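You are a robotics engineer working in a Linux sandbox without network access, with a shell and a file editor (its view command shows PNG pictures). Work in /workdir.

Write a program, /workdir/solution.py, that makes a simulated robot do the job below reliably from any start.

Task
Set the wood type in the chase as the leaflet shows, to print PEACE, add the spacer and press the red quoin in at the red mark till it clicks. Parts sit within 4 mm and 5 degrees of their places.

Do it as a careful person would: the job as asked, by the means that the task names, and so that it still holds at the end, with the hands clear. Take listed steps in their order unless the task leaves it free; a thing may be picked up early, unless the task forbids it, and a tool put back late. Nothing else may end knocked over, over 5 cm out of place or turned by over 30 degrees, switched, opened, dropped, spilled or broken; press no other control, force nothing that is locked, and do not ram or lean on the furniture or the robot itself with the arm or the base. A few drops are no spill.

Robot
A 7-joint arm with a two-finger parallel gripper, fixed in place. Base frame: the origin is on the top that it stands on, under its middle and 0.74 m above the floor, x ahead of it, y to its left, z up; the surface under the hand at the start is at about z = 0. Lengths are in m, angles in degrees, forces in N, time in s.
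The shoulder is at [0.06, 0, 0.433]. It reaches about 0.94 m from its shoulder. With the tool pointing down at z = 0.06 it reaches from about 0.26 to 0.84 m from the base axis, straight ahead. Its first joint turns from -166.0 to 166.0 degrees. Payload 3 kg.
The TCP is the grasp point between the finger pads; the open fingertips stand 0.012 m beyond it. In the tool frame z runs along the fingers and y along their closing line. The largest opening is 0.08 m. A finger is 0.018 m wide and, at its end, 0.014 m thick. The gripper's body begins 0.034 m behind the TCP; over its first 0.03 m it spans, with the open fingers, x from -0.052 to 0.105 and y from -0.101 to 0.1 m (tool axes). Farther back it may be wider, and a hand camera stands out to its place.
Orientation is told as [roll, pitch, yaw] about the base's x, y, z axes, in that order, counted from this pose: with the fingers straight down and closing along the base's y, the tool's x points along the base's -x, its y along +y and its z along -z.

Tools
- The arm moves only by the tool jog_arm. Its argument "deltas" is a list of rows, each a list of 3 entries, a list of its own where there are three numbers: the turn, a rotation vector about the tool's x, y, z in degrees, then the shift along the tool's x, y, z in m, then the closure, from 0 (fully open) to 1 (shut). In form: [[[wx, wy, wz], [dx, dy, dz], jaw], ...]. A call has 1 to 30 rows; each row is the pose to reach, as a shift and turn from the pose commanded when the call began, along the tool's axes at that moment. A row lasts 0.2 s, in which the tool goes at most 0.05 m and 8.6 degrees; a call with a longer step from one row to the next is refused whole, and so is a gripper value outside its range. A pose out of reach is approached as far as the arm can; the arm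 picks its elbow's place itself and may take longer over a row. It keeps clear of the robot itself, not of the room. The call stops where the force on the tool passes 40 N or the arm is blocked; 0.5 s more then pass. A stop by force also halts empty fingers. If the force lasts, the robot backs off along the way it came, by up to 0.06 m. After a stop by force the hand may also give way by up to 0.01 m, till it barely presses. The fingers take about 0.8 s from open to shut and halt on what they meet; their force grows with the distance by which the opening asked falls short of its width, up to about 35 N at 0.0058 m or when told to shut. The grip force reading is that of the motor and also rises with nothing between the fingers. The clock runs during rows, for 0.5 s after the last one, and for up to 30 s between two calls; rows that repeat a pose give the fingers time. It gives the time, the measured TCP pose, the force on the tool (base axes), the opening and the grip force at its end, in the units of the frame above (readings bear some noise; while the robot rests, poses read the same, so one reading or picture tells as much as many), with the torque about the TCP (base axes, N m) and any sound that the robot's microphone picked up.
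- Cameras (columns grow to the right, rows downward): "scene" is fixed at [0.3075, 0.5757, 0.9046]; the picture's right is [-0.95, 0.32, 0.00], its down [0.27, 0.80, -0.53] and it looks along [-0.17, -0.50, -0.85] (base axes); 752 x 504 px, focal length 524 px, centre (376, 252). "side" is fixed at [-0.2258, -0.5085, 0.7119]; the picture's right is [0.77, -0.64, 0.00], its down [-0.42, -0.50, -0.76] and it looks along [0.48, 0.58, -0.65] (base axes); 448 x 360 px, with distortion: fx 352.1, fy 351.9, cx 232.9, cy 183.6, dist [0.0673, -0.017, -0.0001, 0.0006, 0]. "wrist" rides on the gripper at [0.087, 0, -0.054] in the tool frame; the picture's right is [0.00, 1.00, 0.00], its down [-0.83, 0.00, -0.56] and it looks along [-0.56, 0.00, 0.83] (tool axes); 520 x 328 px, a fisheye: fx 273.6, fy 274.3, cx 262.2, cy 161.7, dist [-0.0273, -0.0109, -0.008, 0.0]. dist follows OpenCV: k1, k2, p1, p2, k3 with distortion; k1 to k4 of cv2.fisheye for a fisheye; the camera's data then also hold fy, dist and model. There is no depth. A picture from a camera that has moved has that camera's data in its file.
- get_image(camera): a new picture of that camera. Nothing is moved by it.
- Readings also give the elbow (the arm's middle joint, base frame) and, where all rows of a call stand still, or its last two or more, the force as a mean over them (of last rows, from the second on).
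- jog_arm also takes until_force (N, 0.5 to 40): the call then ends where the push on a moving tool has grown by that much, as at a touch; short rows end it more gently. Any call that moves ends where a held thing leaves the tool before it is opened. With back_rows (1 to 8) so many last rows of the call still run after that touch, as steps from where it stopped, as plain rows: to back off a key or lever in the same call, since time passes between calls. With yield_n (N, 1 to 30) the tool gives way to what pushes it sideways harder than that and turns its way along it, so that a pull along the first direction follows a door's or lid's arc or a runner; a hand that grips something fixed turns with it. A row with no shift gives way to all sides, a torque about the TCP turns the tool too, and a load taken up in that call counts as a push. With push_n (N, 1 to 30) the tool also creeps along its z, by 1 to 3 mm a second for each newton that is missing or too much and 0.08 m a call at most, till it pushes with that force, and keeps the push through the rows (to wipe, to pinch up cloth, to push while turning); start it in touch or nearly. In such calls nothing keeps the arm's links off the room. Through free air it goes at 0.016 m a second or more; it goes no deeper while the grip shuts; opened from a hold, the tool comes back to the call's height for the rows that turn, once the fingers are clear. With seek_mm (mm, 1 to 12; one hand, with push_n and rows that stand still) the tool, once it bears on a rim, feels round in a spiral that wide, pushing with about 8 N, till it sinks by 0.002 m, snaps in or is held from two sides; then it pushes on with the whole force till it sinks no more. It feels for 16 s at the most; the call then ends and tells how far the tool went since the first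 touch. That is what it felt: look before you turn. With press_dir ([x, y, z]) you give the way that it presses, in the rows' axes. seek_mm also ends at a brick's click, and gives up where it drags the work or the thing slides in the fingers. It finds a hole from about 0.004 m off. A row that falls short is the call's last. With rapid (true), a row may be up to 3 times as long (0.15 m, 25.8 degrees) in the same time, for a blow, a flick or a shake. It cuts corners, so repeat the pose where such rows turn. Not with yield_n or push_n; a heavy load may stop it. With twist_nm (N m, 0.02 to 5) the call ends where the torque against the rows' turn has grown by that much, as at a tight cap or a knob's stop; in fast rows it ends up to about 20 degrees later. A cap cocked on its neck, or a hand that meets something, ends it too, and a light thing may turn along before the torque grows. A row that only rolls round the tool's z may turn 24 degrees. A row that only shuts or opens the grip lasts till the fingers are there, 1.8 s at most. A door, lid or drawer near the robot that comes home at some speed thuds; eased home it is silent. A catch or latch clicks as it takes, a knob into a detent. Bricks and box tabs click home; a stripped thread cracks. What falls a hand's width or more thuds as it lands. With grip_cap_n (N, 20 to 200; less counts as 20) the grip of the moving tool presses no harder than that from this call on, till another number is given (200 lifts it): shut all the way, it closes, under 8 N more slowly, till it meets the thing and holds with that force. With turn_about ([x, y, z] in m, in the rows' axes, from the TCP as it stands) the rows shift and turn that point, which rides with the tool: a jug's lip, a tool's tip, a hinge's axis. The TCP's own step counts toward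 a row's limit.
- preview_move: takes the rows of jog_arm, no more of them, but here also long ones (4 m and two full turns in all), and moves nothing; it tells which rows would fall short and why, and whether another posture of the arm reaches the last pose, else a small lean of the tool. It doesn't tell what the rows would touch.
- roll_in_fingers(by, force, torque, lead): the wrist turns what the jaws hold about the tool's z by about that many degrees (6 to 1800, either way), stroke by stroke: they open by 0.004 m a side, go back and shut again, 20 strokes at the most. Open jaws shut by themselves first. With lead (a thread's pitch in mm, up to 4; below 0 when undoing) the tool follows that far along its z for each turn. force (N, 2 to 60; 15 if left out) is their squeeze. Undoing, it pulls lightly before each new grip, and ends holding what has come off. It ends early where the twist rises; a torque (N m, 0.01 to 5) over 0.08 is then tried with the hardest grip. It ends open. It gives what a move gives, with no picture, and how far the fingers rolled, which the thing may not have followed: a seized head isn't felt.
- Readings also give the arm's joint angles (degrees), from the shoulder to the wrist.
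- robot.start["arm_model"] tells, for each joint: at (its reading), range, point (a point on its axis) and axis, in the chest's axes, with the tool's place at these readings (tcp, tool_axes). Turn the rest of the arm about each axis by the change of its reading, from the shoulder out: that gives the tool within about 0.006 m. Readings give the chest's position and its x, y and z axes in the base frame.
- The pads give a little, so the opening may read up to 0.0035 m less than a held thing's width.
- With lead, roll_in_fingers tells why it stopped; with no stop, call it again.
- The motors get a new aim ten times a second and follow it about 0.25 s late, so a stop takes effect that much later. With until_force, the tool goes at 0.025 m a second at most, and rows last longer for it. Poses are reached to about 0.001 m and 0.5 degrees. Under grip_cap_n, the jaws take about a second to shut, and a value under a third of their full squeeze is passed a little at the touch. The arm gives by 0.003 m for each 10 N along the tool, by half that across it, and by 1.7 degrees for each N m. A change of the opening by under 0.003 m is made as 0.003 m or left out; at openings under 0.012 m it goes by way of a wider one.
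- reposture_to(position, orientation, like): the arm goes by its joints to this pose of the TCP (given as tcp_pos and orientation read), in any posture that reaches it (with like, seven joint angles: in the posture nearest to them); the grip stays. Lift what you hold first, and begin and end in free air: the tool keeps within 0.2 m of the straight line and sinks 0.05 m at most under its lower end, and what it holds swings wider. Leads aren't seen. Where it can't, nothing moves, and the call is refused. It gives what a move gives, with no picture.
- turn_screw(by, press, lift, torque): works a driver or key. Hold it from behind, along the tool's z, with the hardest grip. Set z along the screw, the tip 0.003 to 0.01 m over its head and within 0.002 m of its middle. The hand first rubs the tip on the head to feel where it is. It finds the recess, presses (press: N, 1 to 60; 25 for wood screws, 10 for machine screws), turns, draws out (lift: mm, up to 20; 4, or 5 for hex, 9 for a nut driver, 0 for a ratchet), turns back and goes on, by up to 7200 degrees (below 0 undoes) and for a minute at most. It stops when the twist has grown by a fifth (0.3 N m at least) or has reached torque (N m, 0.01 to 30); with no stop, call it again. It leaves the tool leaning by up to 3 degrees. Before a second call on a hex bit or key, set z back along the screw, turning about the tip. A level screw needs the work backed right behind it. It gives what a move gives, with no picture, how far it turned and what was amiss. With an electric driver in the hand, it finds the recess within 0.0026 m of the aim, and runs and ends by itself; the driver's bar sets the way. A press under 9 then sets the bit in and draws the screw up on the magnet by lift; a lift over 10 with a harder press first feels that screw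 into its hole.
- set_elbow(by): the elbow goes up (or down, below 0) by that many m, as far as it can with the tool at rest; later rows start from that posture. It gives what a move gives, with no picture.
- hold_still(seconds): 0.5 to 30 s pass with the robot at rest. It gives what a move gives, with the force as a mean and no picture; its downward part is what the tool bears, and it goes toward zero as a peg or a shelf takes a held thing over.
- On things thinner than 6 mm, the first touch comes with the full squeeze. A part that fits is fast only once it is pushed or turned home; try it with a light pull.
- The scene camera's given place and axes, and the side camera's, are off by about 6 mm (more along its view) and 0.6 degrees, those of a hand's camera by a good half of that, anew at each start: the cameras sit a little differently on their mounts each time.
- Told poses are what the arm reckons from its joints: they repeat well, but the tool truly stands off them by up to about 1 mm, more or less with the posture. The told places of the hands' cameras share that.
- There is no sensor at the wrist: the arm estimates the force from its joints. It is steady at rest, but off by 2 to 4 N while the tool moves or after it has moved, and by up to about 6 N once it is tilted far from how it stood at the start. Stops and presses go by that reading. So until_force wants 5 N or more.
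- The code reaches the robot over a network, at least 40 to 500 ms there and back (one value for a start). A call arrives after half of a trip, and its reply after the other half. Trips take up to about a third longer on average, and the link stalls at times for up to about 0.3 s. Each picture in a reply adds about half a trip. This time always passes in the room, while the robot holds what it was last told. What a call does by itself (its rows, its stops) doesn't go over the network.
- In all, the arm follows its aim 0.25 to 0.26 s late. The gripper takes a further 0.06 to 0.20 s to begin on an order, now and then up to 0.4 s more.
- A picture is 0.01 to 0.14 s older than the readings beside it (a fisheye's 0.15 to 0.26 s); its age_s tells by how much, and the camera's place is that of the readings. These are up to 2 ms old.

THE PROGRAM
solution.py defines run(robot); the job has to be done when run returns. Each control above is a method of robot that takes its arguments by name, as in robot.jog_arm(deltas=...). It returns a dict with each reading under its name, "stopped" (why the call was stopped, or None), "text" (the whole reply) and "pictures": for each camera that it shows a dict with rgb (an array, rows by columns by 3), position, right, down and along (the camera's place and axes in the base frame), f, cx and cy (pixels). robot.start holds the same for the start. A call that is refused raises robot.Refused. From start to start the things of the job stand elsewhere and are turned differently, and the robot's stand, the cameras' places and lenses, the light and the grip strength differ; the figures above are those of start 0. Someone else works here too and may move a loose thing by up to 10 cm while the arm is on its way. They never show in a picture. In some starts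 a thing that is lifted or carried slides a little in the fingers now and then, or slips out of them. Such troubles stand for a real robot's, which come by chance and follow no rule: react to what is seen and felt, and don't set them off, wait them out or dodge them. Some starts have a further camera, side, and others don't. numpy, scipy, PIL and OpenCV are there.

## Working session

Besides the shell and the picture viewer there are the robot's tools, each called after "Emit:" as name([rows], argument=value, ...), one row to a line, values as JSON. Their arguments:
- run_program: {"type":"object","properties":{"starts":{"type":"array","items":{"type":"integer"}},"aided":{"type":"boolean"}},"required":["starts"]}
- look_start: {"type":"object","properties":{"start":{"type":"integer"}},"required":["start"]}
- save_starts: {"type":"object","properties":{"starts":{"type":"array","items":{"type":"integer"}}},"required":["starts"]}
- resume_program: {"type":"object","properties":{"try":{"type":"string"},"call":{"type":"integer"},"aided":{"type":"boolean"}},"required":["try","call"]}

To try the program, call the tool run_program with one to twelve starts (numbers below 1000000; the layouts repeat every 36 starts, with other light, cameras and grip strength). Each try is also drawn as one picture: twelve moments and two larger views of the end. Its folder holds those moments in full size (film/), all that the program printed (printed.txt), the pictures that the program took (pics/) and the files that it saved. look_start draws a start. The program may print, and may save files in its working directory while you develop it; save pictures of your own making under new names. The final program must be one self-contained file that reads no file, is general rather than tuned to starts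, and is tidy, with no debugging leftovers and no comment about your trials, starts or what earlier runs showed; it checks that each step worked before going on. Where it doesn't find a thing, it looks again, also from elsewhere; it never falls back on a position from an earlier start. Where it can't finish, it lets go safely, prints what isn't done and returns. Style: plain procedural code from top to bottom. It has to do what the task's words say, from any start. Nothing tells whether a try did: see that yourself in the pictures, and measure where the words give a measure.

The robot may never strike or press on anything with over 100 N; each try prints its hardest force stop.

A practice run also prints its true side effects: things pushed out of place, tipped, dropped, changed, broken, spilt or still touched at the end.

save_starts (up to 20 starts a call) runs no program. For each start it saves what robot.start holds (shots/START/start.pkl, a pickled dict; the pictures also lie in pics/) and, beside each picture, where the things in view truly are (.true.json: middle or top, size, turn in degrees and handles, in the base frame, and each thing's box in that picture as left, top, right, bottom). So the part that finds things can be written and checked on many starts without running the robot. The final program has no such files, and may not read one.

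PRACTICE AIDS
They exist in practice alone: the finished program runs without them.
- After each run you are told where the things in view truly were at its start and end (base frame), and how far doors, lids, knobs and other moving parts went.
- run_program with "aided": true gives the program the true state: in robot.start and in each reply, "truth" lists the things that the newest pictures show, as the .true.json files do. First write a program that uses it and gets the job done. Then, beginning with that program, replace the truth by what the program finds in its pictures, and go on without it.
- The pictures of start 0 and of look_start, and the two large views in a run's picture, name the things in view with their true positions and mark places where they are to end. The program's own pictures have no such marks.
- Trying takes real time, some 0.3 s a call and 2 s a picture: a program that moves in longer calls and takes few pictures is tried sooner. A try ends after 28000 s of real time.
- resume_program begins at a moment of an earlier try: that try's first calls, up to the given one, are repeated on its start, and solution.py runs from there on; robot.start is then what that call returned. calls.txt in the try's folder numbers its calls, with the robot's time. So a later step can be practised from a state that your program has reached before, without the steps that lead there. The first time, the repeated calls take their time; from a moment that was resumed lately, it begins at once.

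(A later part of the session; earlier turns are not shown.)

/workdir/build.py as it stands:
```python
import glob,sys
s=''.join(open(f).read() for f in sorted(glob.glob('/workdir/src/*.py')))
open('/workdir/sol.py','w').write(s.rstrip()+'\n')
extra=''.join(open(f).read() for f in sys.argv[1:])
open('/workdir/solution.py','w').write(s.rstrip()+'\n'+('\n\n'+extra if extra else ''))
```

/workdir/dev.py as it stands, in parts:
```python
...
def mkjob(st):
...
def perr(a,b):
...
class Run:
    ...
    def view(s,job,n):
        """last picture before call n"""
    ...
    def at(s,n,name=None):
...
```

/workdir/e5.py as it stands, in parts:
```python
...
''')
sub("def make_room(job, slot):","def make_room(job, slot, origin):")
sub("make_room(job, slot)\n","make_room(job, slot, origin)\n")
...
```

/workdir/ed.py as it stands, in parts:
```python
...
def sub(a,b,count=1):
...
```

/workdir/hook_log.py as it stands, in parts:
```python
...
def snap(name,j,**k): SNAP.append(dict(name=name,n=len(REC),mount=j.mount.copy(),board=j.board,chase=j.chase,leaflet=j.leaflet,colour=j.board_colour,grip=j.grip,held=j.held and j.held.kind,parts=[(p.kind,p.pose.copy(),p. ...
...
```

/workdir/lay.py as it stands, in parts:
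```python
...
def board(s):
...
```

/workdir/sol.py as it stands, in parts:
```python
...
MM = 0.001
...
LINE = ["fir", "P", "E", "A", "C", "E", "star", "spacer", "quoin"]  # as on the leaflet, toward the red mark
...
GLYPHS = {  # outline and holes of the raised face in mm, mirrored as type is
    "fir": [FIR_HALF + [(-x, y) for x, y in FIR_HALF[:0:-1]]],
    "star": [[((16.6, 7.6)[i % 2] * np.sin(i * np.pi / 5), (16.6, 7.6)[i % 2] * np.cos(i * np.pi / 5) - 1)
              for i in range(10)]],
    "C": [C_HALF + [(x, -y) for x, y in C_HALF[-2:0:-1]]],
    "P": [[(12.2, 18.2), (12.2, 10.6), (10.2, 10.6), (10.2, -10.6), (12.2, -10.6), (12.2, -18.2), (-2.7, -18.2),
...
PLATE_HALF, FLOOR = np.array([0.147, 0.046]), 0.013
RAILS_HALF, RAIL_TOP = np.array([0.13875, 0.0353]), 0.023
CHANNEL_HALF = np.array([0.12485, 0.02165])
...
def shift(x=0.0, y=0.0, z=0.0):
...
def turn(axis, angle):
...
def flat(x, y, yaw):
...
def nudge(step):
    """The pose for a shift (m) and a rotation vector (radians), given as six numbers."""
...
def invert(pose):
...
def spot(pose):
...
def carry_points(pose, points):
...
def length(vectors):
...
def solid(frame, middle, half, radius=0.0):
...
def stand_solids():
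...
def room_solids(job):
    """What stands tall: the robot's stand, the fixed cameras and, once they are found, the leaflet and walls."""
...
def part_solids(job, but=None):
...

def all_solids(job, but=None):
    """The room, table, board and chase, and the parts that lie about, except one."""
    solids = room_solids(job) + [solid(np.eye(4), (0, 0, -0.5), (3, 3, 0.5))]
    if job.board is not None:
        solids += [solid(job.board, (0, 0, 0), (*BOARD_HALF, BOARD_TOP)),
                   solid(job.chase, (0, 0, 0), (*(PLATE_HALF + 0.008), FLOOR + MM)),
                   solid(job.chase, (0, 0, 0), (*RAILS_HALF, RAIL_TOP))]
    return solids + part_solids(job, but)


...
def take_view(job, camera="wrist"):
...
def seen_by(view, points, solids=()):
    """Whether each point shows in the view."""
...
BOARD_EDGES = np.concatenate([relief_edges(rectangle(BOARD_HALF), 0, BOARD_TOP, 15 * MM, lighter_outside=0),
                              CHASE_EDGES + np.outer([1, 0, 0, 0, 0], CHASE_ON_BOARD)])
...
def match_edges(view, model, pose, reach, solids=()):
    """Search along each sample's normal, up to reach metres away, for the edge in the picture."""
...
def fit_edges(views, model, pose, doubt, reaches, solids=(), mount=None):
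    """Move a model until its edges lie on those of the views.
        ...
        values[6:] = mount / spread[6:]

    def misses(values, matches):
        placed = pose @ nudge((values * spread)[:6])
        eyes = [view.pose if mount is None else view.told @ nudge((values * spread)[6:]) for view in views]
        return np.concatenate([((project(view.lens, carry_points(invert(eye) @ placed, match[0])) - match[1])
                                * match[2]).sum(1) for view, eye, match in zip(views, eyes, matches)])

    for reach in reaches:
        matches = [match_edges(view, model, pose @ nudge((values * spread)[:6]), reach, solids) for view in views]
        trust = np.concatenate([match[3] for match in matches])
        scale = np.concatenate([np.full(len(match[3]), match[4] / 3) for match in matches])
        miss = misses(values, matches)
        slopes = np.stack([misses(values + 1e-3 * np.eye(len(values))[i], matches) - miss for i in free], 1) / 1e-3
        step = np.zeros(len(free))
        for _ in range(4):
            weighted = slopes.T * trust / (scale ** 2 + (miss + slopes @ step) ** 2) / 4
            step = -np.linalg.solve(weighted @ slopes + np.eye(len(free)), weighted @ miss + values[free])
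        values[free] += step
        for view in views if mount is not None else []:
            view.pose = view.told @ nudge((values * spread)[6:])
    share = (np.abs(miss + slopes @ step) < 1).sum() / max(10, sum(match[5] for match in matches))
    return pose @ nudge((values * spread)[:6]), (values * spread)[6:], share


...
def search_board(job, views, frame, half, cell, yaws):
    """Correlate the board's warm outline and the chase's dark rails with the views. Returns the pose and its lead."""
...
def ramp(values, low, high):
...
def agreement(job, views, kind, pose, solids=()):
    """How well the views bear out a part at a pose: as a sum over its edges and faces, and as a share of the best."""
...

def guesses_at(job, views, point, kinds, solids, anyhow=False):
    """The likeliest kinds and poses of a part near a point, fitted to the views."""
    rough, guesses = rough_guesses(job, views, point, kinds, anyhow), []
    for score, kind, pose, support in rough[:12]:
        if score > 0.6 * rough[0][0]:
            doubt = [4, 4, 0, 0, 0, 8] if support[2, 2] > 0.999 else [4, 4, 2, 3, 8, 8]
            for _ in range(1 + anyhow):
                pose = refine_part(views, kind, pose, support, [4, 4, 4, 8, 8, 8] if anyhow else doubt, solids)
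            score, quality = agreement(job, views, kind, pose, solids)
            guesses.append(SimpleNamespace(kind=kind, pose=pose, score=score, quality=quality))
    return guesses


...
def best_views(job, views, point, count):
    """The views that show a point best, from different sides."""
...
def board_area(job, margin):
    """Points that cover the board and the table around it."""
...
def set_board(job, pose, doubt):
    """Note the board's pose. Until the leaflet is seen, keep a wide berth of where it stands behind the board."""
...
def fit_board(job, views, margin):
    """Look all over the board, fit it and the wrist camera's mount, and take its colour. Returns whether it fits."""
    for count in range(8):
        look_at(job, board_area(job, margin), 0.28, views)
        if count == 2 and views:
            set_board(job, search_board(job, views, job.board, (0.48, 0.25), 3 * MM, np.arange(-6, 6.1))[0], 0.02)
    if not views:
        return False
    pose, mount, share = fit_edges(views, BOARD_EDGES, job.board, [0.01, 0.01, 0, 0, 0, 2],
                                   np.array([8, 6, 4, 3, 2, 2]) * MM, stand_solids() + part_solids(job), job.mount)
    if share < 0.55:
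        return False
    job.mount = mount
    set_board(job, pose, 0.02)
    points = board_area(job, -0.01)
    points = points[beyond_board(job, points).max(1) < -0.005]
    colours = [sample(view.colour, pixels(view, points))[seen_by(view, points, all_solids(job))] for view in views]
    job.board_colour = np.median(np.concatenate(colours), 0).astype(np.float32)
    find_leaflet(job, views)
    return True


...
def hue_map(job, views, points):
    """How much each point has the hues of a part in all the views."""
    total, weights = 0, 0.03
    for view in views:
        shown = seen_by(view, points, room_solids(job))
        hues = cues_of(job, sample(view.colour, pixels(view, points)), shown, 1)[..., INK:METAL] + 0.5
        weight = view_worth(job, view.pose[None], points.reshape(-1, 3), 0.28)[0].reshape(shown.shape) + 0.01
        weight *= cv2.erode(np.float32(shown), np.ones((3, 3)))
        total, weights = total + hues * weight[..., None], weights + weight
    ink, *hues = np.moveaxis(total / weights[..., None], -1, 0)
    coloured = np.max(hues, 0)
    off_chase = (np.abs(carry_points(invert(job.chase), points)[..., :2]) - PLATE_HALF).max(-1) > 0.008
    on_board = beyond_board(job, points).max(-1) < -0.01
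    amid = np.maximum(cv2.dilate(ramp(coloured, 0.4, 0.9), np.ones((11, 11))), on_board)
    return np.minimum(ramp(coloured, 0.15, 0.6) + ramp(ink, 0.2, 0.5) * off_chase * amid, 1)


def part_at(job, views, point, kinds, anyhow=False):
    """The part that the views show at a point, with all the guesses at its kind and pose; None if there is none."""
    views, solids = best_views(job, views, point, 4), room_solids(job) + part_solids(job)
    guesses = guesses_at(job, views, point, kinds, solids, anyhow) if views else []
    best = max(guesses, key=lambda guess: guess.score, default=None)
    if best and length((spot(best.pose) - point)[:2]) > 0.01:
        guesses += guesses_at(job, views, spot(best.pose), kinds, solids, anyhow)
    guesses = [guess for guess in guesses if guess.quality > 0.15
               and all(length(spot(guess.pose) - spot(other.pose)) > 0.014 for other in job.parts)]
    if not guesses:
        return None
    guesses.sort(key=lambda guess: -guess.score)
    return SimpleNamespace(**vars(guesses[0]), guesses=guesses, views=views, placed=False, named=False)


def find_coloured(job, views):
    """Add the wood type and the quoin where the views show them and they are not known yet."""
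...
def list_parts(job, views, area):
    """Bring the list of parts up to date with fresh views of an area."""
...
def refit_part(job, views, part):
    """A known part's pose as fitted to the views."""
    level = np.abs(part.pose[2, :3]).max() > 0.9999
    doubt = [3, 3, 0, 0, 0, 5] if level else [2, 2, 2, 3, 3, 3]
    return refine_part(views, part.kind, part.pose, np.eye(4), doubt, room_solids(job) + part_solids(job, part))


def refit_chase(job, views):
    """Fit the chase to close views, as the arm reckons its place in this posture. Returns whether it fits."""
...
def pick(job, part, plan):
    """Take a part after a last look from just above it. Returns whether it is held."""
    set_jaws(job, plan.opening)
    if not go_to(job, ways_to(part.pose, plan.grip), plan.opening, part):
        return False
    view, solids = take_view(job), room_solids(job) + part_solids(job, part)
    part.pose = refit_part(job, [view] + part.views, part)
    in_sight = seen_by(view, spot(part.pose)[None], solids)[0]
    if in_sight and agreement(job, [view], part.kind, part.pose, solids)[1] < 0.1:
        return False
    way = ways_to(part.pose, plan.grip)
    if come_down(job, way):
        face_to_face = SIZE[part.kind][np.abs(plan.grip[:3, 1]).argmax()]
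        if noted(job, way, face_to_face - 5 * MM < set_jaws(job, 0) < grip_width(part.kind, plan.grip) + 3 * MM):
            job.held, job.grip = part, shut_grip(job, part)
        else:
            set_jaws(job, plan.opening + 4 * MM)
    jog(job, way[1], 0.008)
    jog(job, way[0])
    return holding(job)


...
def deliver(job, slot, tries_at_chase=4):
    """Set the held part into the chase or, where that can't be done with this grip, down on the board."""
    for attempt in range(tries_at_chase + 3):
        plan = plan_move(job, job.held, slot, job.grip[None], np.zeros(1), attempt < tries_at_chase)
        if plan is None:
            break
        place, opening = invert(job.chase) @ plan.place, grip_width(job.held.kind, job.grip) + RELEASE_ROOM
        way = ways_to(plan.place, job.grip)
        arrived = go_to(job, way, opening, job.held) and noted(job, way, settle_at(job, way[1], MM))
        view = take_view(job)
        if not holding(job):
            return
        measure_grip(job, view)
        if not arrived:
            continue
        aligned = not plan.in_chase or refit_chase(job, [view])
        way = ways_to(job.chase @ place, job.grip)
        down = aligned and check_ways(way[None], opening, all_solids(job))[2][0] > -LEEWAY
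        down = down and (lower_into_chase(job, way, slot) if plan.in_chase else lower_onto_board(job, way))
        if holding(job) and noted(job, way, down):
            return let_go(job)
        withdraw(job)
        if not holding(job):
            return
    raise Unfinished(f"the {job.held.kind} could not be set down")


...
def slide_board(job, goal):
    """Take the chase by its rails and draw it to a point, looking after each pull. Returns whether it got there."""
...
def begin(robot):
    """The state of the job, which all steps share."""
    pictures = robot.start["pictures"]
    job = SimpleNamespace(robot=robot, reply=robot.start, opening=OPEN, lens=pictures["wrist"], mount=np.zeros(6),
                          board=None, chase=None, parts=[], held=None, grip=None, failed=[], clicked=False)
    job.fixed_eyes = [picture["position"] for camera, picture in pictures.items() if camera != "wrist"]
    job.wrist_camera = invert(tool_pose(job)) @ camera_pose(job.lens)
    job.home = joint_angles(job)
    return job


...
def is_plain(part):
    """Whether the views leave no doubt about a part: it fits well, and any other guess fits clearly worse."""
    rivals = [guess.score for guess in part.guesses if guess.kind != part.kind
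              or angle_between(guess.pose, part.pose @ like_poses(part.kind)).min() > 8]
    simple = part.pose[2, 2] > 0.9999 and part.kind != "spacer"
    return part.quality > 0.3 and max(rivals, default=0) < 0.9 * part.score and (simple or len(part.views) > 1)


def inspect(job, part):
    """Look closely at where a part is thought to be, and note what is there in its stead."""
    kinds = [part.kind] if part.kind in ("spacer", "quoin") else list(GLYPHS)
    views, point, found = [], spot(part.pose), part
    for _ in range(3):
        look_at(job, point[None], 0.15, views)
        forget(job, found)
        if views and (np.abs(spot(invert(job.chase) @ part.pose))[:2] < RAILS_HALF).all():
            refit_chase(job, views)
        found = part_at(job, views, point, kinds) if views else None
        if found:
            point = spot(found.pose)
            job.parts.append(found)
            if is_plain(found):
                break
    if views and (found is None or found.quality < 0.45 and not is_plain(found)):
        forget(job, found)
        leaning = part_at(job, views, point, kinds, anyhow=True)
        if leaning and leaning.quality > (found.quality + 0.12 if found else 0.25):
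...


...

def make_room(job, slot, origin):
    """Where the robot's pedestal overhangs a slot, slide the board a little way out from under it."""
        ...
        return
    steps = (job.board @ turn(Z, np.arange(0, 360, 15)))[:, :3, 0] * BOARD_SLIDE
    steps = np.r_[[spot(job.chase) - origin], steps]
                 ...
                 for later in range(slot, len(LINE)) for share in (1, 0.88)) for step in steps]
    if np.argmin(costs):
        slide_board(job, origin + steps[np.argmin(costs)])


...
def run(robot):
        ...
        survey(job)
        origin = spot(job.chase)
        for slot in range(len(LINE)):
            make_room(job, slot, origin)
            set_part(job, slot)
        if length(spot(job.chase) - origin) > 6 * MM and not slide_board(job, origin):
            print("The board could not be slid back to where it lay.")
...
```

```bash
cd /workdir && cp -r src src_ctx4 && cat > t19.py <<'EOF'
from dev import *
import glob
# all multi-view inspects in the chase: joint quality with and without per-view alignment
for d in sorted(glob.glob('runs/02[34]_start*')):
    R=Run(os.path.basename(d)); S=[s for s in R.snap if s['name'] in('inspect','inspect>')]
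    for a,b in zip(S[::2],S[1::2]):
        I=[i for i in range(a['n'],b['n']) if R.rec[i][0]=='get_image']
        if len(I)<2: continue
        job=R.job(a); old={tuple(spot(p[1]).round(4)) for p in b['parts']}
        gone=[p for p in job.parts if not p.placed and tuple(spot(p.pose).round(4)) not in old]
        if len(gone)!=1: continue
        part=gone[0]
        if not (np.abs(spot(invert(job.chase) @ part.pose))[:2] < RAILS_HALF).all(): continue
        kinds=[part.kind] if part.kind in ("spacer", "quoin") else list(GLYPHS); out=[]
        for mode in (0,1):
            job=R.job(a); job.parts=[p for p in job.parts if length(spot(p.pose)-spot(part.pose))>1e-6]; views=[]; o=[]
            for i in I:
                views.append(R.view(job,i+1))
                if mode==0: refit_chase(job,views)
                else:
                    before=job.chase; refit_chase(job,views[-1:])
                    for v in views[:-1]: v.pose=job.chase@invert(before)@v.pose
                f=part_at(job,views,spot(part.pose),kinds)
                o.append(f"{f.kind}{f.quality:.2f}{'*' if is_plain(f) else ''} x{spot(invert(job.chase)@f.pose)[0]*1000:.1f}" if f else 'None')
            out.append(o)
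        print(d[5:],part.kind,*out,flush=True)
EOF
python3 build.py hook_log.py; timeout 560 python3 t19.py
```

```text
023_start26 spacer ['spacer0.94 x-97.0', 'spacer0.52* x-96.5'] ['spacer0.94 x-97.0', 'spacer0.56* x-96.4']
023_start26 quoin ['None', 'None', 'None'] ['None', 'None', 'None']
023_start33 spacer ['spacer0.71 x-97.3', 'spacer0.34* x-96.0'] ['spacer0.71 x-97.3', 'spacer0.36* x-96.2']
023_start34 spacer ['spacer0.22 x-115.6', 'spacer0.39* x-114.8'] ['spacer0.22 x-115.6', 'spacer0.45* x-115.0']
023_start34 spacer ['spacer0.23 x-96.3', 'spacer0.36* x-96.2', 'spacer0.41* x-96.1'] ['spacer0.23 x-96.3', 'spacer0.32* x-96.5', 'spacer0.34* x-96.4']
023_start35 spacer ['spacer0.85 x-97.0', 'spacer0.61* x-96.4'] ['spacer0.85 x-97.0', 'spacer0.64* x-96.4']
023_start35 quoin ['quoin0.28 x-118.4', 'quoin0.71* x-116.4'] ['quoin0.28 x-118.4', 'quoin0.63* x-116.6']
023_start42 spacer ['spacer0.80 x-98.0', 'spacer0.56* x-97.3'] ['spacer0.80 x-98.0', 'spacer0.54* x-97.3']
023_start47 E ['E0.24 x51.5', 'E0.33* x51.3'] ['E0.24 x51.5', 'E0.31* x51.2']
023_start47 star ['E0.24 x-77.4', 'None', 'N0.17 x-98.8'] ['E0.24 x-77.4', 'None', 'N0.17 x-99.0']
023_start47 spacer ['spacer0.80 x-98.4', 'spacer0.62* x-96.2'] ['spacer0.80 x-98.4', 'spacer0.47* x-96.2']
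023_start47 quoin ['quoin0.88 x-123.5', 'quoin0.43* x-115.5'] ['quoin0.88 x-123.5', 'quoin0.43* x-115.6']
023_start51 spacer ['spacer0.89 x-97.4', 'spacer0.30* x-95.9'] ['spacer0.89 x-97.4', 'spacer0.41* x-96.0']
023_start51 quoin ['quoin0.71 x-123.5', 'quoin0.46* x-116.9'] ['quoin0.71 x-123.5', 'quoin0.52* x-116.8']
023_start52 spacer ['spacer0.87 x-99.3', 'spacer0.59* x-98.0'] ['spacer0.87 x-99.3', 'spacer0.49* x-97.6']
023_start52 quoin ['None', 'None', 'None'] ['None', 'None', 'None']
023_start52 quoin ['quoin0.73 x-123.5', 'quoin0.41* x-115.0'] ['quoin0.73 x-123.5', 'quoin0.33 x-116.9']
023_start52 quoin ['quoin0.53 x-109.5', 'quoin0.55* x-116.3'] ['quoin0.53 x-109.5', 'quoin0.50* x-116.2']
023_start61 C ['C0.30 x-11.4', 'C0.39* x-11.2'] ['C0.30 x-11.4', 'C0.38* x-11.2']
023_start61 E ['E0.29 x-38.9', 'E0.36* x-38.9'] ['E0.29 x-38.9', 'E0.34* x-38.7']
023_start61 spacer ['spacer0.33 x-114.0', 'spacer0.38* x-114.1'] ['spacer0.33 x-114.0', 'spacer0.34* x-114.1']
023_start61 spacer ['None', 'spacer0.26 x-96.6', 'spacer0.40* x-96.1'] ['None', 'None', 'spacer0.26 x-96.3']
023_start61 quoin ['quoin0.61 x-116.4', 'quoin0.42* x-116.5'] ['quoin0.61 x-116.4', 'quoin0.63* x-116.5']
023_start63 spacer ['spacer0.81 x-97.9', 'spacer0.53* x-97.1'] ['spacer0.81 x-97.9', 'spacer0.52* x-97.2']
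023_start63 quoin ['quoin0.51 x-109.3', 'quoin0.62* x-116.4'] ['quoin0.51 x-109.3', 'quoin0.49* x-115.9']
023_start64 spacer ['spacer0.83 x-97.8', 'spacer0.52* x-97.0'] ['spacer0.83 x-97.8', 'spacer0.51* x-97.2']
023_start67 spacer ['spacer0.96 x-98.3', 'spacer0.37* x-96.5'] ['spacer0.96 x-98.3', 'spacer0.34* x-96.3']
023_start67 quoin ['quoin0.73 x-119.1', 'quoin0.37 x-115.1'] ['quoin0.73 x-119.1', 'quoin0.39 x-116.4']
024_start100 spacer ['spacer0.89 x-97.7', 'spacer0.54* x-97.1'] ['spacer0.89 x-97.7', 'spacer0.45* x-97.1']
024_start36 E ['E0.27 x33.0', 'E0.34* x32.4'] ['E0.27 x33.0', 'E0.30* x32.7']
024_start36 E ['E0.30 x51.8', 'E0.35* x52.5'] ['E0.30 x51.8', 'E0.34* x52.1']
024_start36 A ['A0.24 x22.6', 'A0.30 x22.1', 'A0.37* x22.1'] ['A0.24 x22.6', 'A0.29 x22.4', 'A0.34* x22.2']
024_start36 C ['C0.23 x-9.4', 'C0.38* x-9.3'] ['C0.23 x-9.4', 'C0.38* x-9.4']
024_start36 E ['E0.25 x-38.0', 'E0.35* x-37.8'] ['E0.25 x-38.0', 'E0.31* x-37.9']
024_start36 spacer ['spacer0.24 x-114.0', 'spacer0.33* x-114.2'] ['spacer0.24 x-114.0', 'spacer0.32* x-114.3']
024_start36 spacer ['spacer0.76 x-96.9', 'spacer0.49* x-96.4'] ['spacer0.76 x-96.9', 'spacer0.53* x-96.4']
024_start37 fir ['fir0.28 x108.9', 'fir0.36* x108.3'] ['fir0.28 x108.9', 'fir0.44* x108.8']
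024_start37 spacer ['spacer0.94 x-97.5', 'spacer0.50* x-96.5'] ['spacer0.94 x-97.5', 'spacer0.41* x-96.4']
024_start38 E ['E0.29 x-37.7', 'E0.21 x-39.3', 'E0.16 x-37.9'] ['E0.29 x-37.7', 'E0.24 x-37.8', 'E0.25 x-37.8']
024_start39 spacer ['spacer0.86 x-96.9', 'spacer0.56* x-96.4'] ['spacer0.86 x-96.9', 'spacer0.60* x-96.6']
024_start39 quoin ['quoin0.90 x-123.9', 'quoin0.37* x-118.4'] ['quoin0.90 x-123.9', 'quoin0.36 x-118.3']
024_start39 quoin ['quoin0.69 x-122.6', 'quoin0.56* x-116.7'] ['quoin0.69 x-122.6', 'quoin0.52* x-116.8']
024_start40 spacer ['spacer0.59 x-96.4', 'spacer0.28 x-95.6', 'spacer0.36* x-95.5'] ['spacer0.59 x-96.4', 'spacer0.35* x-96.2', 'spacer0.34* x-96.3']
024_start40 quoin ['quoin0.82 x-123.7', 'quoin0.44 x-116.0'] ['quoin0.82 x-123.7', 'quoin0.41 x-116.2']
024_start41 spacer ['spacer0.78 x-97.2', 'spacer0.58* x-96.6'] ['spacer0.78 x-97.2', 'spacer0.48* x-96.4']
024_start43 spacer ['spacer0.83 x-97.8', 'spacer0.55* x-96.3'] ['spacer0.83 x-97.8', 'spacer0.46* x-96.1']
024_start44 E ['E0.29 x-37.9', 'E0.29 x-37.6', 'E0.26 x-37.6'] ['E0.29 x-37.9', 'E0.31* x-37.8', 'E0.28 x-38.1']
024_start44 spacer ['spacer0.29 x-113.2', 'spacer0.27 x-114.2', 'spacer0.31* x-114.2'] ['spacer0.29 x-113.2', 'spacer0.28 x-114.4', 'spacer0.36* x-114.2']
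024_start44 spacer ['None', 'spacer0.24 x-95.5', 'spacer0.36* x-95.7'] ['None', 'spacer0.29 x-96.2', 'spacer0.39* x-96.2']
024_start45 spacer ['spacer0.83 x-97.2', 'spacer0.61* x-96.4'] ['spacer0.83 x-97.2', 'spacer0.56* x-96.6']
024_start45 quoin ['quoin0.78 x-123.2', 'quoin0.44* x-115.4'] ['quoin0.78 x-123.2', 'quoin0.39 x-115.3']
024_start46 C ['None', 'None', 'None'] ['None', 'None', 'None']
024_start46 spacer ['spacer0.73 x-96.9', 'spacer0.39* x-96.0'] ['spacer0.73 x-96.9', 'spacer0.49* x-96.3']
024_start48 spacer ['spacer0.31 x-114.5', 'spacer0.41* x-114.4'] ['spacer0.31 x-114.5', 'spacer0.44* x-114.5']
024_start48 spacer ['spacer0.30 x-103.5', 'spacer0.43* x-103.4'] ['spacer0.30 x-103.5', 'spacer0.44* x-103.4']
024_start48 spacer ['spacer0.23 x-97.6', 'spacer0.40* x-97.1'] ['spacer0.23 x-97.6', 'spacer0.40* x-97.2']
```

```bash
cd /workdir && python3 t16.py
```

```text
[('star', False, [-85.3, 183.3, 17.2]), ('R', False, [215.1, 125.3, 19.8]), ('N', False, [-214.9, -10.7, 19.8]), ('quoin', False, [380.1, -21.9, 9.8]), ('spacer', False, [367.4, 93.7, 14.7]), ('fir', True, [108.5, -0.7, 23.7]), ('P', True, [79.3, -0.1, 24.1]), ('E', True, [51.2, 0.1, 23.9]), ('P', False, [183.5, 130.3, 22.3]), ('A', True, [21.8, -0.2, 24.0]), ('C', True, [-10.0, 0.3, 23.9]), ('E', False, [-37.0, 0.0, 25.2])]
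[336, 341, 345]
True ([-0.5, -0.2, 0.1], 0.0)
[336]
   E [-37.7   0.2  23.7] 1 0 0.109 0.29
   E [-40.9  -0.7  33.7] 1 0 0.08 0.21
   P [-37.4   0.1  23.7] 2 0 0.059 0.18
   E [-37.7   0.1  23.7] -179 0 0.056 0.15
   C [-35.7   0.2  23.7] 0 0 0.052 0.16
  slot (np.float64(0.12258797738475204), np.float64(0.32820447235638345))
True ([1.6, -0.2, 0.5], 0.0)
[341, 336]
   E [-39.3   0.1  23.2] 1 0 0.068 0.21
   P [-39.1  -0.7  23.2] 2 0 0.034 0.12
   E [-39.4  -0.7  23.2] -179 0 0.021 0.07
  slot (np.float64(0.0853526563066399), np.float64(0.25102488185196975))
True ([0.1, 0.2, -0.8], 0.2)
[341, 336, 345]
   E [-37.9  -0.1  24. ] 1 0 0.053 0.16
   N [-29.7  -1.9  24. ] 90 0 0.007 0.02
   N [-29.7  -1.9  24. ] -90 0 0.003 0.01
  slot (np.float64(0.07265622892717508), np.float64(0.21014678191411998))
```

View /workdir/v/a.png

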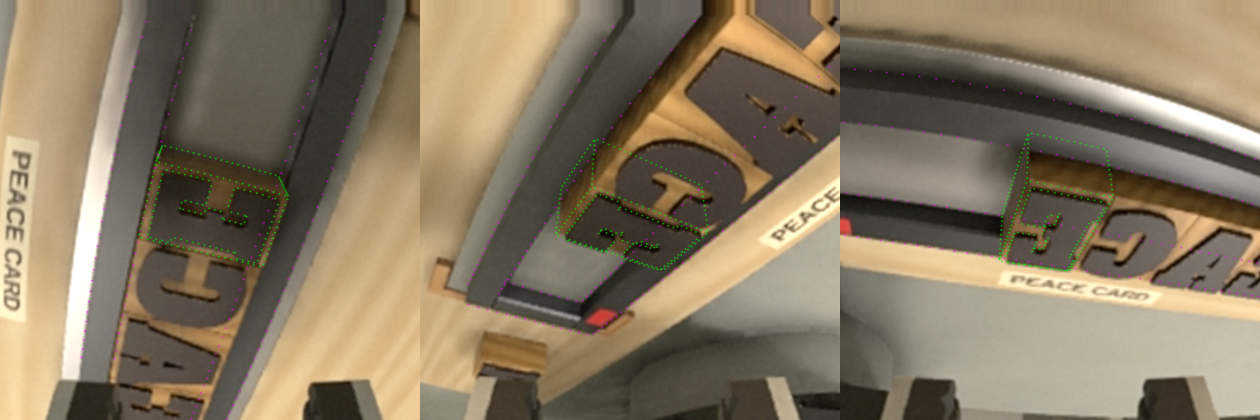

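```bash
cd /workdir && cat > t20.py <<'EOF'
from dev import *
import glob,inspect as I_
def rails(job):
    mid,half=(RAILS_HALF+CHANNEL_HALF)/2,(RAILS_HALF-CHANNEL_HALF)/2-MM
    return [solid(job.chase,(0,s*mid[1],0),(RAILS_HALF[0],half[1],RAIL_TOP)) for s in (-1,1)]+[solid(job.chase,(s*mid[0],0,0),(half[0],RAILS_HALF[1],RAIL_TOP)) for s in (-1,1)]
src=I_.getsource(sol.guesses_at); g0=sol.guesses_at; ps=sol.part_solids
exec(src.replace('[4, 4, 0, 0, 0, 8]','[4, 4, .5, 0, 0, 8]').replace('def guesses_at','def g1'),vars(sol))
for d in sorted(glob.glob('runs/02[34]_start*')):
    R=Run(os.path.basename(d)); S=[s for s in R.snap if s['name'] in('inspect','inspect>')]
    for a,b in zip(S[::2],S[1::2]):
        I=[i for i in range(a['n'],b['n']) if R.rec[i][0]=='get_image']
        if len(I)<2: continue
        job=R.job(a); old={tuple(spot(p[1]).round(4)) for p in b['parts']}
        gone=[p for p in job.parts if not p.placed and tuple(spot(p.pose).round(4)) not in old]
        if len(gone)!=1: continue
        part=gone[0]
        if not (np.abs(spot(invert(job.chase) @ part.pose))[:2] < RAILS_HALF).all(): continue
        if int(sys.argv[1])!=(part.kind in GLYPHS): continue
        kinds=[part.kind] if part.kind in ("spacer", "quoin") else list(GLYPHS); out=[]
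        for al,z,rl in ((0,0,0),(1,1,0),(1,1,1)):
            sol.guesses_at=sol.g1 if z else g0
            job=R.job(a); job.parts=[p for p in job.parts if length(spot(p.pose)-spot(part.pose))>1e-6]; views=[]; o=[]
            for i in I:
                views.append(R.view(job,i+1))
                if not al: refit_chase(job,views)
                else:
                    before=job.chase; refit_chase(job,views[-1:])
                    for v in views[:-1]: v.pose=job.chase@invert(before)@v.pose
                if rl: sol.part_solids=lambda j,b=None: ps(j,b)+rails(j)
                f=part_at(job,views,spot(part.pose),kinds); sol.part_solids=ps
                o.append(f"{f.kind[:2]}{f.quality:.2f}{'*' if is_plain(f) else ''}:{spot(invert(job.chase)@f.pose)[0]*1000:.0f}" if f else 'None')
            out.append(' '.join(o))
        print(d[5:],part.kind,' | '.join(out),flush=True)
EOF
timeout 570 python3 t20.py 1 > v/o1.txt & timeout 570 python3 t20.py 0 > v/o0.txt; wait; cat v/o1.txt v/o0.txt
```

```text
023_start47 E E0.24:51 E0.33*:51 | E0.24:51 E0.34*:51 | E0.24:51 E0.35*:51
023_start47 star E0.24:-77 None N0.17:-99 | E0.24:-77 None A0.21:-98 | N0.21:-81 None A0.21:-98
023_start61 C C0.30:-11 C0.39*:-11 | C0.29:-11 C0.40*:-11 | C0.39*:-11 C0.47*:-11
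023_start61 E E0.29:-39 E0.36*:-39 | E0.28:-38 E0.41*:-39 | E0.33*:-38 E0.48*:-39
024_start36 E E0.27:33 E0.34*:32 | E0.26:33 E0.36*:33 | E0.36*:33 E0.47*:33
024_start36 E E0.30:52 E0.35*:52 | E0.30*:52 E0.42*:52 | E0.45*:52 E0.49*:52
024_start36 A A0.24:23 A0.30:22 A0.37*:22 | A0.25:22 A0.31*:22 A0.42*:22 | A0.35*:22 A0.42*:22 A0.50*:22
024_start36 C C0.23:-9 C0.38*:-9 | C0.23:-9 C0.40*:-9 | C0.35*:-10 C0.45*:-9
024_start36 E E0.25:-38 E0.35*:-38 | E0.27:-38 E0.38*:-38 | E0.35*:-38 E0.43*:-38
024_start37 fir fi0.28:109 fi0.36*:108 | fi0.28:109 fi0.45*:109 | fi0.30*:109 fi0.51*:109
024_start38 E E0.29:-38 E0.21:-39 E0.16:-38 | E0.31*:-38 E0.24:-38 E0.27:-38 | E0.31*:-38 E0.28:-38 E0.31*:-38
024_start44 E E0.29:-38 E0.29:-38 E0.26:-38 | E0.31*:-38 E0.31*:-38 E0.28:-38 | E0.28:-38 E0.33*:-38 E0.30*:-38
024_start46 C None None None | None None None | None None None
023_start26 spacer sp0.94:-97 sp0.52*:-96 | sp0.94:-97 sp0.58*:-96 | sp0.94:-97 sp0.63*:-96
023_start26 quoin None None None | None None None | None None None
023_start33 spacer sp0.71:-97 sp0.34*:-96 | sp0.74:-97 sp0.59*:-97 | sp0.74:-97 sp0.59*:-97
023_start34 spacer sp0.22:-116 sp0.39*:-115 | sp0.23:-116 sp0.45*:-115 | sp0.23:-116 sp0.65*:-115
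023_start34 spacer sp0.23:-96 sp0.36*:-96 sp0.41*:-96 | sp0.24:-96 sp0.37*:-96 sp0.43*:-96 | sp0.24:-96 sp0.51*:-96 sp0.54*:-96
023_start35 spacer sp0.85:-97 sp0.61*:-96 | sp0.87:-97 sp0.66*:-97 | sp0.87:-97 sp0.66*:-97
023_start35 quoin qu0.28:-118 qu0.71*:-116 | qu0.29:-119 qu0.75*:-117 | qu0.50:-124 qu0.79*:-117
023_start42 spacer sp0.80:-98 sp0.56*:-97 | sp0.82:-98 sp0.62*:-97 | sp0.82:-98 sp0.62*:-97
023_start47 spacer sp0.80:-98 sp0.62*:-96 | sp0.82:-98 sp0.58*:-97 | sp0.82:-98 sp0.56*:-97
023_start47 quoin qu0.88:-124 qu0.43*:-116 | qu0.89:-124 qu0.73*:-117 | qu0.90:-124 qu0.80*:-117
023_start51 spacer sp0.89:-97 sp0.30*:-96 | sp0.89:-97 sp0.51*:-96 | sp0.89:-97 sp0.51*:-96
023_start51 quoin qu0.71:-124 qu0.46*:-117 | qu0.71:-124 qu0.69*:-117 | qu0.71:-124 qu0.76*:-117
023_start52 spacer sp0.87:-99 sp0.59*:-98 | sp0.90:-99 sp0.64*:-98 | sp0.90:-99 sp0.64*:-98
023_start52 quoin None None None | None None None | None None None
023_start52 quoin qu0.73:-124 qu0.41*:-115 | qu0.73:-124 qu0.36:-116 | qu0.73:-124 qu0.51:-123
023_start52 quoin qu0.53:-109 qu0.55*:-116 | qu0.54:-110 qu0.75*:-117 | qu0.54:-110 qu0.80*:-117
023_start61 spacer sp0.33:-114 sp0.38*:-114 | sp0.34:-114 sp0.38*:-114 | sp0.55:-114 sp0.55*:-114
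023_start61 spacer None sp0.26:-97 sp0.40*:-96 | None None sp0.37*:-96 | None None sp0.53*:-96
023_start61 quoin qu0.61:-116 qu0.42*:-116 | qu0.63:-116 qu0.64*:-116 | qu0.76*:-116 qu0.70*:-116
023_start63 spacer sp0.81:-98 sp0.53*:-97 | sp0.83:-98 sp0.63*:-97 | sp0.83:-98 sp0.63*:-97
023_start63 quoin qu0.51:-109 qu0.62*:-116 | qu0.51:-109 qu0.77*:-117 | qu0.51:-109 qu0.82*:-117
023_start64 spacer sp0.83:-98 sp0.52*:-97 | sp0.86:-98 sp0.58*:-97 | sp0.86:-98 sp0.58*:-97
023_start67 spacer sp0.96:-98 sp0.37*:-97 | sp0.96:-98 sp0.49*:-97 | sp0.96:-98 sp0.56*:-97
023_start67 quoin qu0.73:-119 qu0.37:-115 | qu0.73:-119 qu0.71*:-117 | qu0.73:-119 qu0.82*:-117
024_start100 spacer sp0.89:-98 sp0.54*:-97 | sp0.91:-98 sp0.57*:-97 | sp0.91:-98 sp0.57*:-97
024_start36 spacer sp0.24:-114 sp0.33*:-114 | sp0.26:-114 sp0.38*:-114 | sp0.54:-114 sp0.52*:-114
024_start36 spacer sp0.76:-97 sp0.49*:-96 | sp0.78:-97 sp0.53*:-97 | sp0.78:-97 sp0.62*:-97
024_start37 spacer sp0.94:-98 sp0.50*:-96 | sp0.94:-98 sp0.58*:-97 | sp0.94:-98 sp0.58*:-97
024_start39 spacer sp0.86:-97 sp0.56*:-96 | sp0.88:-97 sp0.63*:-97 | sp0.88:-97 sp0.63*:-97
024_start39 quoin qu0.90:-124 qu0.37*:-118 | qu0.90:-124 qu0.72*:-117 | qu0.91:-124 qu0.77*:-117
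024_start39 quoin qu0.69:-123 qu0.56*:-117 | qu0.69:-123 qu0.70*:-117 | qu0.69:-123 qu0.77*:-117
024_start40 spacer sp0.59:-96 sp0.28:-96 sp0.36*:-95 | sp0.60:-96 sp0.35*:-96 sp0.46*:-96 | sp0.74:-96 sp0.57*:-96 sp0.62*:-96
024_start40 quoin qu0.82:-124 qu0.44:-116 | qu0.82:-124 qu0.76*:-117 | qu0.83:-124 qu0.81*:-117
024_start41 spacer sp0.78:-97 sp0.58*:-97 | sp0.80:-97 sp0.65*:-97 | sp0.80:-97 sp0.65*:-97
024_start43 spacer sp0.83:-98 sp0.55*:-96 | sp0.86:-97 sp0.59*:-97 | sp0.86:-97 sp0.61*:-97
024_start44 spacer sp0.29:-113 sp0.27:-114 sp0.31*:-114 | sp0.29:-113 sp0.28:-114 sp0.38*:-114 | sp0.48:-113 sp0.42*:-114 sp0.47*:-114
024_start44 spacer None sp0.24:-95 sp0.36*:-96 | None sp0.32*:-96 sp0.42*:-96 | None sp0.54*:-96 sp0.59*:-96
024_start45 spacer sp0.83:-97 sp0.61*:-96 | sp0.85:-97 sp0.66*:-97 | sp0.85:-97 sp0.66*:-97
024_start45 quoin qu0.78:-123 qu0.44*:-115 | qu0.78:-123 qu0.73*:-116 | qu0.78:-123 qu0.79*:-116
024_start46 spacer sp0.73:-97 sp0.39*:-96 | sp0.76:-97 sp0.51*:-96 | sp0.76:-97 sp0.56*:-96
024_start48 spacer sp0.31:-115 sp0.41*:-114 | sp0.31:-114 sp0.43*:-114 | sp0.51:-114 sp0.58*:-114
024_start48 spacer sp0.30:-103 sp0.43*:-103 | sp0.31:-103 sp0.44*:-103 | sp0.51:-103 sp0.55*:-103
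024_start48 spacer sp0.23:-98 sp0.40*:-97 | sp0.23:-97 sp0.41*:-97 | sp0.50:-97 sp0.53*:-97
```

```bash
cd /workdir && cat > e8.py <<'EOF'
from ed import *
sub('''def all_solids(job, but=None):''','''def screens(job, but=None):
    """What may hide a part from a camera: the room, the chase's rails and the other parts."""
    middle, half = (RAILS_HALF + CHANNEL_HALF) / 2, (RAILS_HALF - CHANNEL_HALF) / 2 - MM
    rails = [solid(job.chase, (0, side * middle[1], 0), (RAILS_HALF[0], half[1], RAIL_TOP)) for side in (-1, 1)]
    rails += [solid(job.chase, (side * middle[0], 0, 0), (half[0], RAILS_HALF[1], RAIL_TOP)) for side in (-1, 1)]
    return room_solids(job) + rails + part_solids(job, but)


def all_solids(job, but=None):''')
sub('''    views, solids = best_views(job, views, point, 4), room_solids(job) + part_solids(job)
''','''    views, solids = best_views(job, views, point, 4), screens(job)
''')
sub('''np.eye(4), doubt, room_solids(job) + part_solids(job, part))''','''np.eye(4), doubt, screens(job, part))''')
sub('''    view, solids = take_view(job), room_solids(job) + part_solids(job, part)
    part.pose = refit_part(job, [view] + part.views, part)
    in_sight = seen_by(view, spot(part.pose)[None], solids)[0]
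    if in_sight and agreement(job, [view], part.kind, part.pose, solids)[1] < 0.1:''','''    view = take_view(job)
    part.pose = refit_part(job, [view] + part.views, part)
    in_sight = seen_by(view, spot(part.pose)[None], room_solids(job) + part_solids(job, part))[0]
    if in_sight and agreement(job, [view], part.kind, part.pose, screens(job, part))[1] < 0.1:''')
sub("doubt = [4, 4, 0, 0, 0, 8] if support","doubt = [4, 4, 0.5, 0, 0, 8] if support")
sub('''    simple = part.pose[2, 2] > 0.9999 and part.kind != "spacer"''','''    simple = part.pose[2, 2] > 0.9999 and part.kind in GLYPHS''')
sub('''def inspect(job, part):''','''def align_views(job, views):
    """Fit the chase to the newest view and shift the earlier ones along, since each posture has its own error."""
    before = job.chase
    refit_chase(job, views[-1:])
    for view in views[:-1]:
        view.pose = job.chase @ invert(before) @ view.pose


def inspect(job, part):''')
sub('''< RAILS_HALF).all():
            refit_chase(job, views)''','''< RAILS_HALF).all():
            align_views(job, views)''')
sub("        if count == 2 and views:","        if count in (2, 7) and views:")
sub('''    """How much each point has the hues of a part in all the views."""''','''    """How much each point has the hues of a part in all the views. In the dark chase, ink doesn't count."""''')
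sub('''    off_chase = (np.abs(carry_points(invert(job.chase), points)[..., :2]) - PLATE_HALF).max(-1) > 0.008
''','''    on_chase = np.abs(carry_points(invert(job.chase), points)[..., :2])
    off_chase, in_channel = (on_chase - PLATE_HALF).max(-1) > 0.008, (on_chase < CHANNEL_HALF).all(-1)
''')
sub("ramp(ink, 0.2, 0.5) * off_chase * amid, 1)","ramp(ink, 0.2, 0.5) * off_chase * amid, 1) * (1 + 2 * in_channel)")
sub("board=None, chase=None, parts=[], held=None, grip=None, failed=[], clicked=False)","board=None, chase=None, origin=None, parts=[], held=None, grip=None, failed=[],\n                          clicked=False)")
sub('''def make_room(job, slot, origin):''','''def make_room(job, slot):''')
sub('''    steps = (job.board @ turn(Z, np.arange(0, 360, 15)))''','''    origin = spot(job.chase) if job.origin is None else job.origin
    steps = (job.board @ turn(Z, np.arange(0, 360, 15)))''')
sub('''    if np.argmin(costs):
''','''    if np.argmin(costs):
        job.origin = origin
''')
sub('''        origin = spot(job.chase)
        for slot in range(len(LINE)):
            make_room(job, slot, origin)''','''        for slot in range(len(LINE)):
            make_room(job, slot)''')
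sub("        if length(spot(job.chase) - origin) > 6 * MM and not slide_board(job, origin):","        if job.origin is not None and not slide_board(job, job.origin):")
EOF
python3 e8.py && python3 build.py hook_log.py && awk 'length>120' src/*.py
cat > t21.py <<'EOF'
from dev import *
import glob
for d in sorted(glob.glob('runs/02[34]_start*'))[int(sys.argv[1])::2]:
    R=Run(os.path.basename(d)); job=R.job(R.snap[0]); s=int(d.split('start')[1])
    st=R.rec[0][3]; j=mkjob(st); j.lens=job.lens; j.wrist_camera=job.wrist_camera
    first=[R.view(j,i+1) for i in range(1,R.snap[0]['n']) if R.rec[i][0]=='get_image']
    close=first[-8:]; set_board(j,job.board@flat(.01,-.01,1.5),.02); t=time.time()
    p8=search_board(j,close,j.board,(.48,.25),3*MM,np.arange(-6,6.1))[0]; set_board(j,p8,.02)
    q,m,share=fit_edges(close,BOARD_EDGES,p8,[.01,.01,0,0,0,2],np.array([8,6,4,3,2,2])*MM,stand_solids(),j.mount)
    print(d[5:],len(first),'search',perr(p8,q),'vs run',perr(q,job.board),'share %.2f'%share,round(time.time()-t,1),flush=True)
EOF
python3 t21.py 0 > v/o0.txt & python3 t21.py 1 > v/o1.txt; wait; cat v/o0.txt v/o1.txt
```

```text
023_start26 11 search ([-2.3, 1.7, 0.0], 0.5) vs run ([-0.0, -0.0, 0.0], 0.0) share 0.94 0.5
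023_start34 11 search ([-2.3, 1.7, 0.0], 0.5) vs run ([-0.0, -0.0, 0.0], 0.0) share 0.90 0.5
023_start42 11 search ([0.7, 1.8, 0.0], 0.5) vs run ([0.0, 0.0, 0.0], 0.0) share 0.91 0.4
023_start51 11 search ([0.7, 1.8, 0.0], 0.5) vs run ([-0.0, -0.0, 0.0], 0.0) share 0.92 0.4
023_start61 11 search ([-2.2, -1.3, 0.0], 0.5) vs run ([-0.0, -0.0, 0.0], 0.0) share 0.91 0.4
023_start64 11 search ([-2.3, 1.7, 0.0], 0.5) vs run ([-0.0, 0.0, 0.0], 0.0) share 0.88 0.7
024_start100 11 search ([0.8, -1.2, 0.0], 0.5) vs run ([-0.0, 0.0, 0.0], 0.0) share 0.91 0.4
024_start37 11 search ([-2.3, 1.7, 0.0], 0.5) vs run ([-0.0, 0.0, 0.0], 0.0) share 0.89 0.4
024_start39 11 search ([-2.3, 1.7, 0.0], 0.5) vs run ([-0.0, 0.0, 0.0], 0.0) share 0.90 0.5
024_start41 11 search ([0.7, 1.8, 0.0], 0.5) vs run ([-0.0, 0.0, 0.0], 0.0) share 0.91 0.5
024_start44 11 search ([0.8, -1.2, 0.0], 0.5) vs run ([0.0, 0.0, 0.0], 0.0) share 0.87 0.4
024_start46 11 search ([-3.7, -2.3, 0.0], 0.4) vs run ([4.3, 7.1, 0.0], 0.1) share 0.93 0.4
023_start33 11 search ([0.8, -1.2, 0.0], 0.5) vs run ([-0.0, -0.0, 0.0], 0.0) share 0.93 0.5
023_start35 11 search ([0.7, 1.8, 0.0], 0.5) vs run ([0.0, 0.0, 0.0], 0.0) share 0.93 0.5
023_start47 11 search ([0.7, 1.8, 0.0], 0.5) vs run ([-0.0, -0.0, 0.0], 0.0) share 0.92 0.4
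023_start52 11 search ([0.8, -1.2, 0.0], 0.5) vs run ([-0.0, -0.0, 0.0], 0.0) share 0.93 0.4
023_start63 11 search ([0.8, -1.2, 0.0], 0.5) vs run ([-0.0, 0.0, 0.0], 0.0) share 0.91 0.4
023_start67 11 search ([0.8, -1.2, 0.0], 0.5) vs run ([0.0, -0.0, 0.0], 0.0) share 0.89 0.4
024_start36 11 search ([0.8, -1.2, 0.0], 0.5) vs run ([-0.0, 0.0, 0.0], 0.0) share 0.91 0.4
024_start38 11 search ([0.6, 4.8, 0.0], 0.5) vs run ([-0.0, 0.0, 0.0], 0.0) share 0.93 0.4
024_start40 11 search ([0.8, -1.2, 0.0], 0.5) vs run ([0.0, -0.0, 0.0], 0.0) share 0.92 0.5
024_start43 11 search ([0.8, -1.2, 0.0], 0.5) vs run ([-0.0, 0.0, 0.0], 0.0) share 0.92 0.5
024_start45 11 search ([-2.3, 1.7, 0.0], 0.5) vs run ([-0.0, 0.0, 0.0], 0.0) share 0.92 0.7
024_start48 11 search ([0.8, -1.2, 0.0], 0.5) vs run ([0.0, 0.0, 0.0], 0.0) share 0.87 0.4
```

```bash
cd /workdir && cat > e9.py <<'EOF'
from ed import *
sub('''    pose, mount, share = fit_edges(views, BOARD_EDGES, job.board, [0.01, 0.01, 0, 0, 0, 2],
                                   np.array([8, 6, 4, 3, 2, 2]) * MM, stand_solids() + part_solids(job), job.mount)
    if share < 0.55:
        return False
    job.mount = mount
''','''    fits = [fit_edges(views, BOARD_EDGES, job.board @ shift(y=aside * MM), [0.01, 0.01, 0, 0, 0, 2],
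                      np.array([8, 6, 4, 3, 2, 2]) * MM, stand_solids() + part_solids(job), job.mount)
            for aside in (0, -6, 6)]
    pose, mount, share = max(fits, key=lambda fit: fit[2])
    if share < 0.55:
        return False
    job.mount = mount
    for view in views:
        view.pose = view.told @ nudge(mount)
''')
sub('''    for reach in reaches:
        matches = [match_edges(''','''    for reach in reaches:
        for view in views if mount is not None else []:
            view.pose = view.told @ nudge((values * spread)[6:])
        matches = [match_edges(''')
sub('''        values[free] += step
        for view in views if mount is not None else []:
            view.pose = view.told @ nudge((values * spread)[6:])
''','''        values[free] += step
''')
EOF
python3 e9.py && python3 build.py hook_log.py && cat > t22.py <<'EOF'
from dev import *
import glob
def txt(job): return ' '.join(f"{p.kind}{'' if p.named else '?'}{p.quality:.2f}"+('(ch)' if (np.abs(spot(invert(job.chase)@p.pose))[:2]<RAILS_HALF).all() else '') for p in job.parts if not p.placed and hasattr(p,'quality'))
if sys.argv[1]=='0':
    R=Run('024_start38')
    for a,b in ((346,361),(361,406)):
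        job=R.at(347,'inspect>'); views=[R.view(job,i+1) for i in range(a,b) if R.rec[i][0]=='get_image' and R.rec[i][2]['camera']=='wrist']
        find_coloured(job,views); print(txt(job))
for d in sorted(glob.glob('runs/02[34]_start*'))[int(sys.argv[1])::2]:
    R=Run(os.path.basename(d)); job=R.job(R.snap[0]); old=job.parts; job.parts=[]
    close=[R.view(job,i+1) for i in range(1,R.snap[0]['n']) if R.rec[i][0]=='get_image'][-8:]; t=time.time()
    list_parts(job,close,board_area(job,.07))
    print(d[5:],len(old),len(job.parts),txt(job),round(time.time()-t,1),flush=True)
EOF
timeout 570 python3 t22.py 0 > v/o0.txt & timeout 570 python3 t22.py 1 > v/o1.txt; wait; cat v/o0.txt v/o1.txt
```

```text
E?0.27(ch)
E?0.29(ch)
023_start26 11 11 star0.55 R0.36 N0.42 fir0.42 A0.43 quoin0.70 P0.41 E0.37 C0.38 E0.31 spacer0.51 47.5
023_start34 11 11 star0.56 quoin0.69 E0.47 N0.45 P0.53 A0.46 fir0.53 R0.43 E0.45 C0.40 spacer0.42 47.6
023_start42 11 11 star0.58 quoin0.69 A0.49 R0.43 N0.47 fir0.44 C0.44 P0.43 E0.43 E0.43 spacer0.47 57.8
023_start51 11 11 star0.58 fir0.48 R0.39 P0.46 A0.45 N0.46 quoin0.73 E0.38 E0.40 C0.39 spacer0.54 44.2
023_start61 11 11 star0.57 fir0.47 R0.46 A0.45 N0.44 P0.44 E0.39 quoin0.77 C0.46 E0.38 spacer0.52 43.2
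023_start64 11 11 quoin0.65 R0.45 star0.54 A0.47 N0.46 P0.46 C0.47 fir0.49 E0.48 E0.42 spacer0.55 36.3
024_start100 11 11 star0.64 quoin0.69 fir0.52 A0.49 C0.45 N0.47 R0.41 P0.47 E0.37 E0.41 spacer0.57 37.8
024_start37 11 11 star0.54 fir0.54 quoin0.65 R0.42 A0.47 N0.45 E0.28 E0.55 C0.41 P0.46 spacer0.46 51.2
024_start39 11 11 R0.43 N0.49 fir0.49 A0.44 P0.46 star0.53 quoin0.74 E0.44 E0.40 C0.44 spacer0.55 34.5
024_start41 11 11 star0.65 A0.48 P0.42 quoin0.72 R0.45 N0.45 fir0.46 E0.41 E0.43 C0.49 spacer0.49 50.3
024_start44 11 11 fir0.50 star0.56 C0.47 P0.50 E0.41 R0.39 N0.46 quoin0.71 E0.45 A0.45 spacer0.49 51.9
023_start33 11 11 star0.63 fir0.51 R0.45 P0.45 A0.49 N0.48 quoin0.68 E0.41 E0.40 C0.40 spacer0.58 58.7
023_start35 11 11 fir0.50 star0.57 N0.46 R0.45 P0.48 A0.46 E0.42 quoin0.71 C0.41 E0.41 spacer0.43 62.0
023_start47 11 11 star0.63 fir0.50 P0.49 R0.43 N0.40 A0.44 quoin0.65 C0.51 E0.37 E0.40 spacer0.40 43.8
023_start52 11 11 star0.58 fir0.43 N0.45 A0.47 R0.39 P0.46 quoin0.74 E0.42 C0.39 E0.34 spacer0.64 50.3
023_start63 11 11 A0.48 fir0.52 star0.60 R0.40 N0.49 C0.49 P0.47 quoin0.64 E0.44 E0.41 spacer0.50 37.2
023_start67 11 11 star0.49 R0.44 A0.43 fir0.41 quoin0.71 N0.41 E0.45 C0.43 E?0.21 E0.35 spacer0.41 39.2
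024_start36 11 11 star0.56 N0.47 R0.43 fir0.48 quoin0.71 P0.44 A0.46 E0.43 C0.44 E0.38 spacer0.44 35.1
024_start38 11 11 star0.48 A0.42 fir0.45 E0.43 R0.39 N0.44 P0.46 quoin0.75 C0.47 E0.43 spacer0.34 51.3
024_start40 11 11 star0.55 C0.46 A0.43 E0.46 N0.41 R0.43 quoin0.71 fir0.43 E0.47 P0.44 spacer0.34 56.9
024_start43 11 11 star0.59 P0.52 fir0.52 N0.51 R0.47 C0.45 A0.48 E0.44 E0.42 quoin0.79 spacer0.53 47.5
024_start45 11 11 fir0.48 star0.59 R0.47 P0.46 N0.46 A0.45 quoin0.64 E0.38 C0.47 E0.31 spacer0.49 45.9
```

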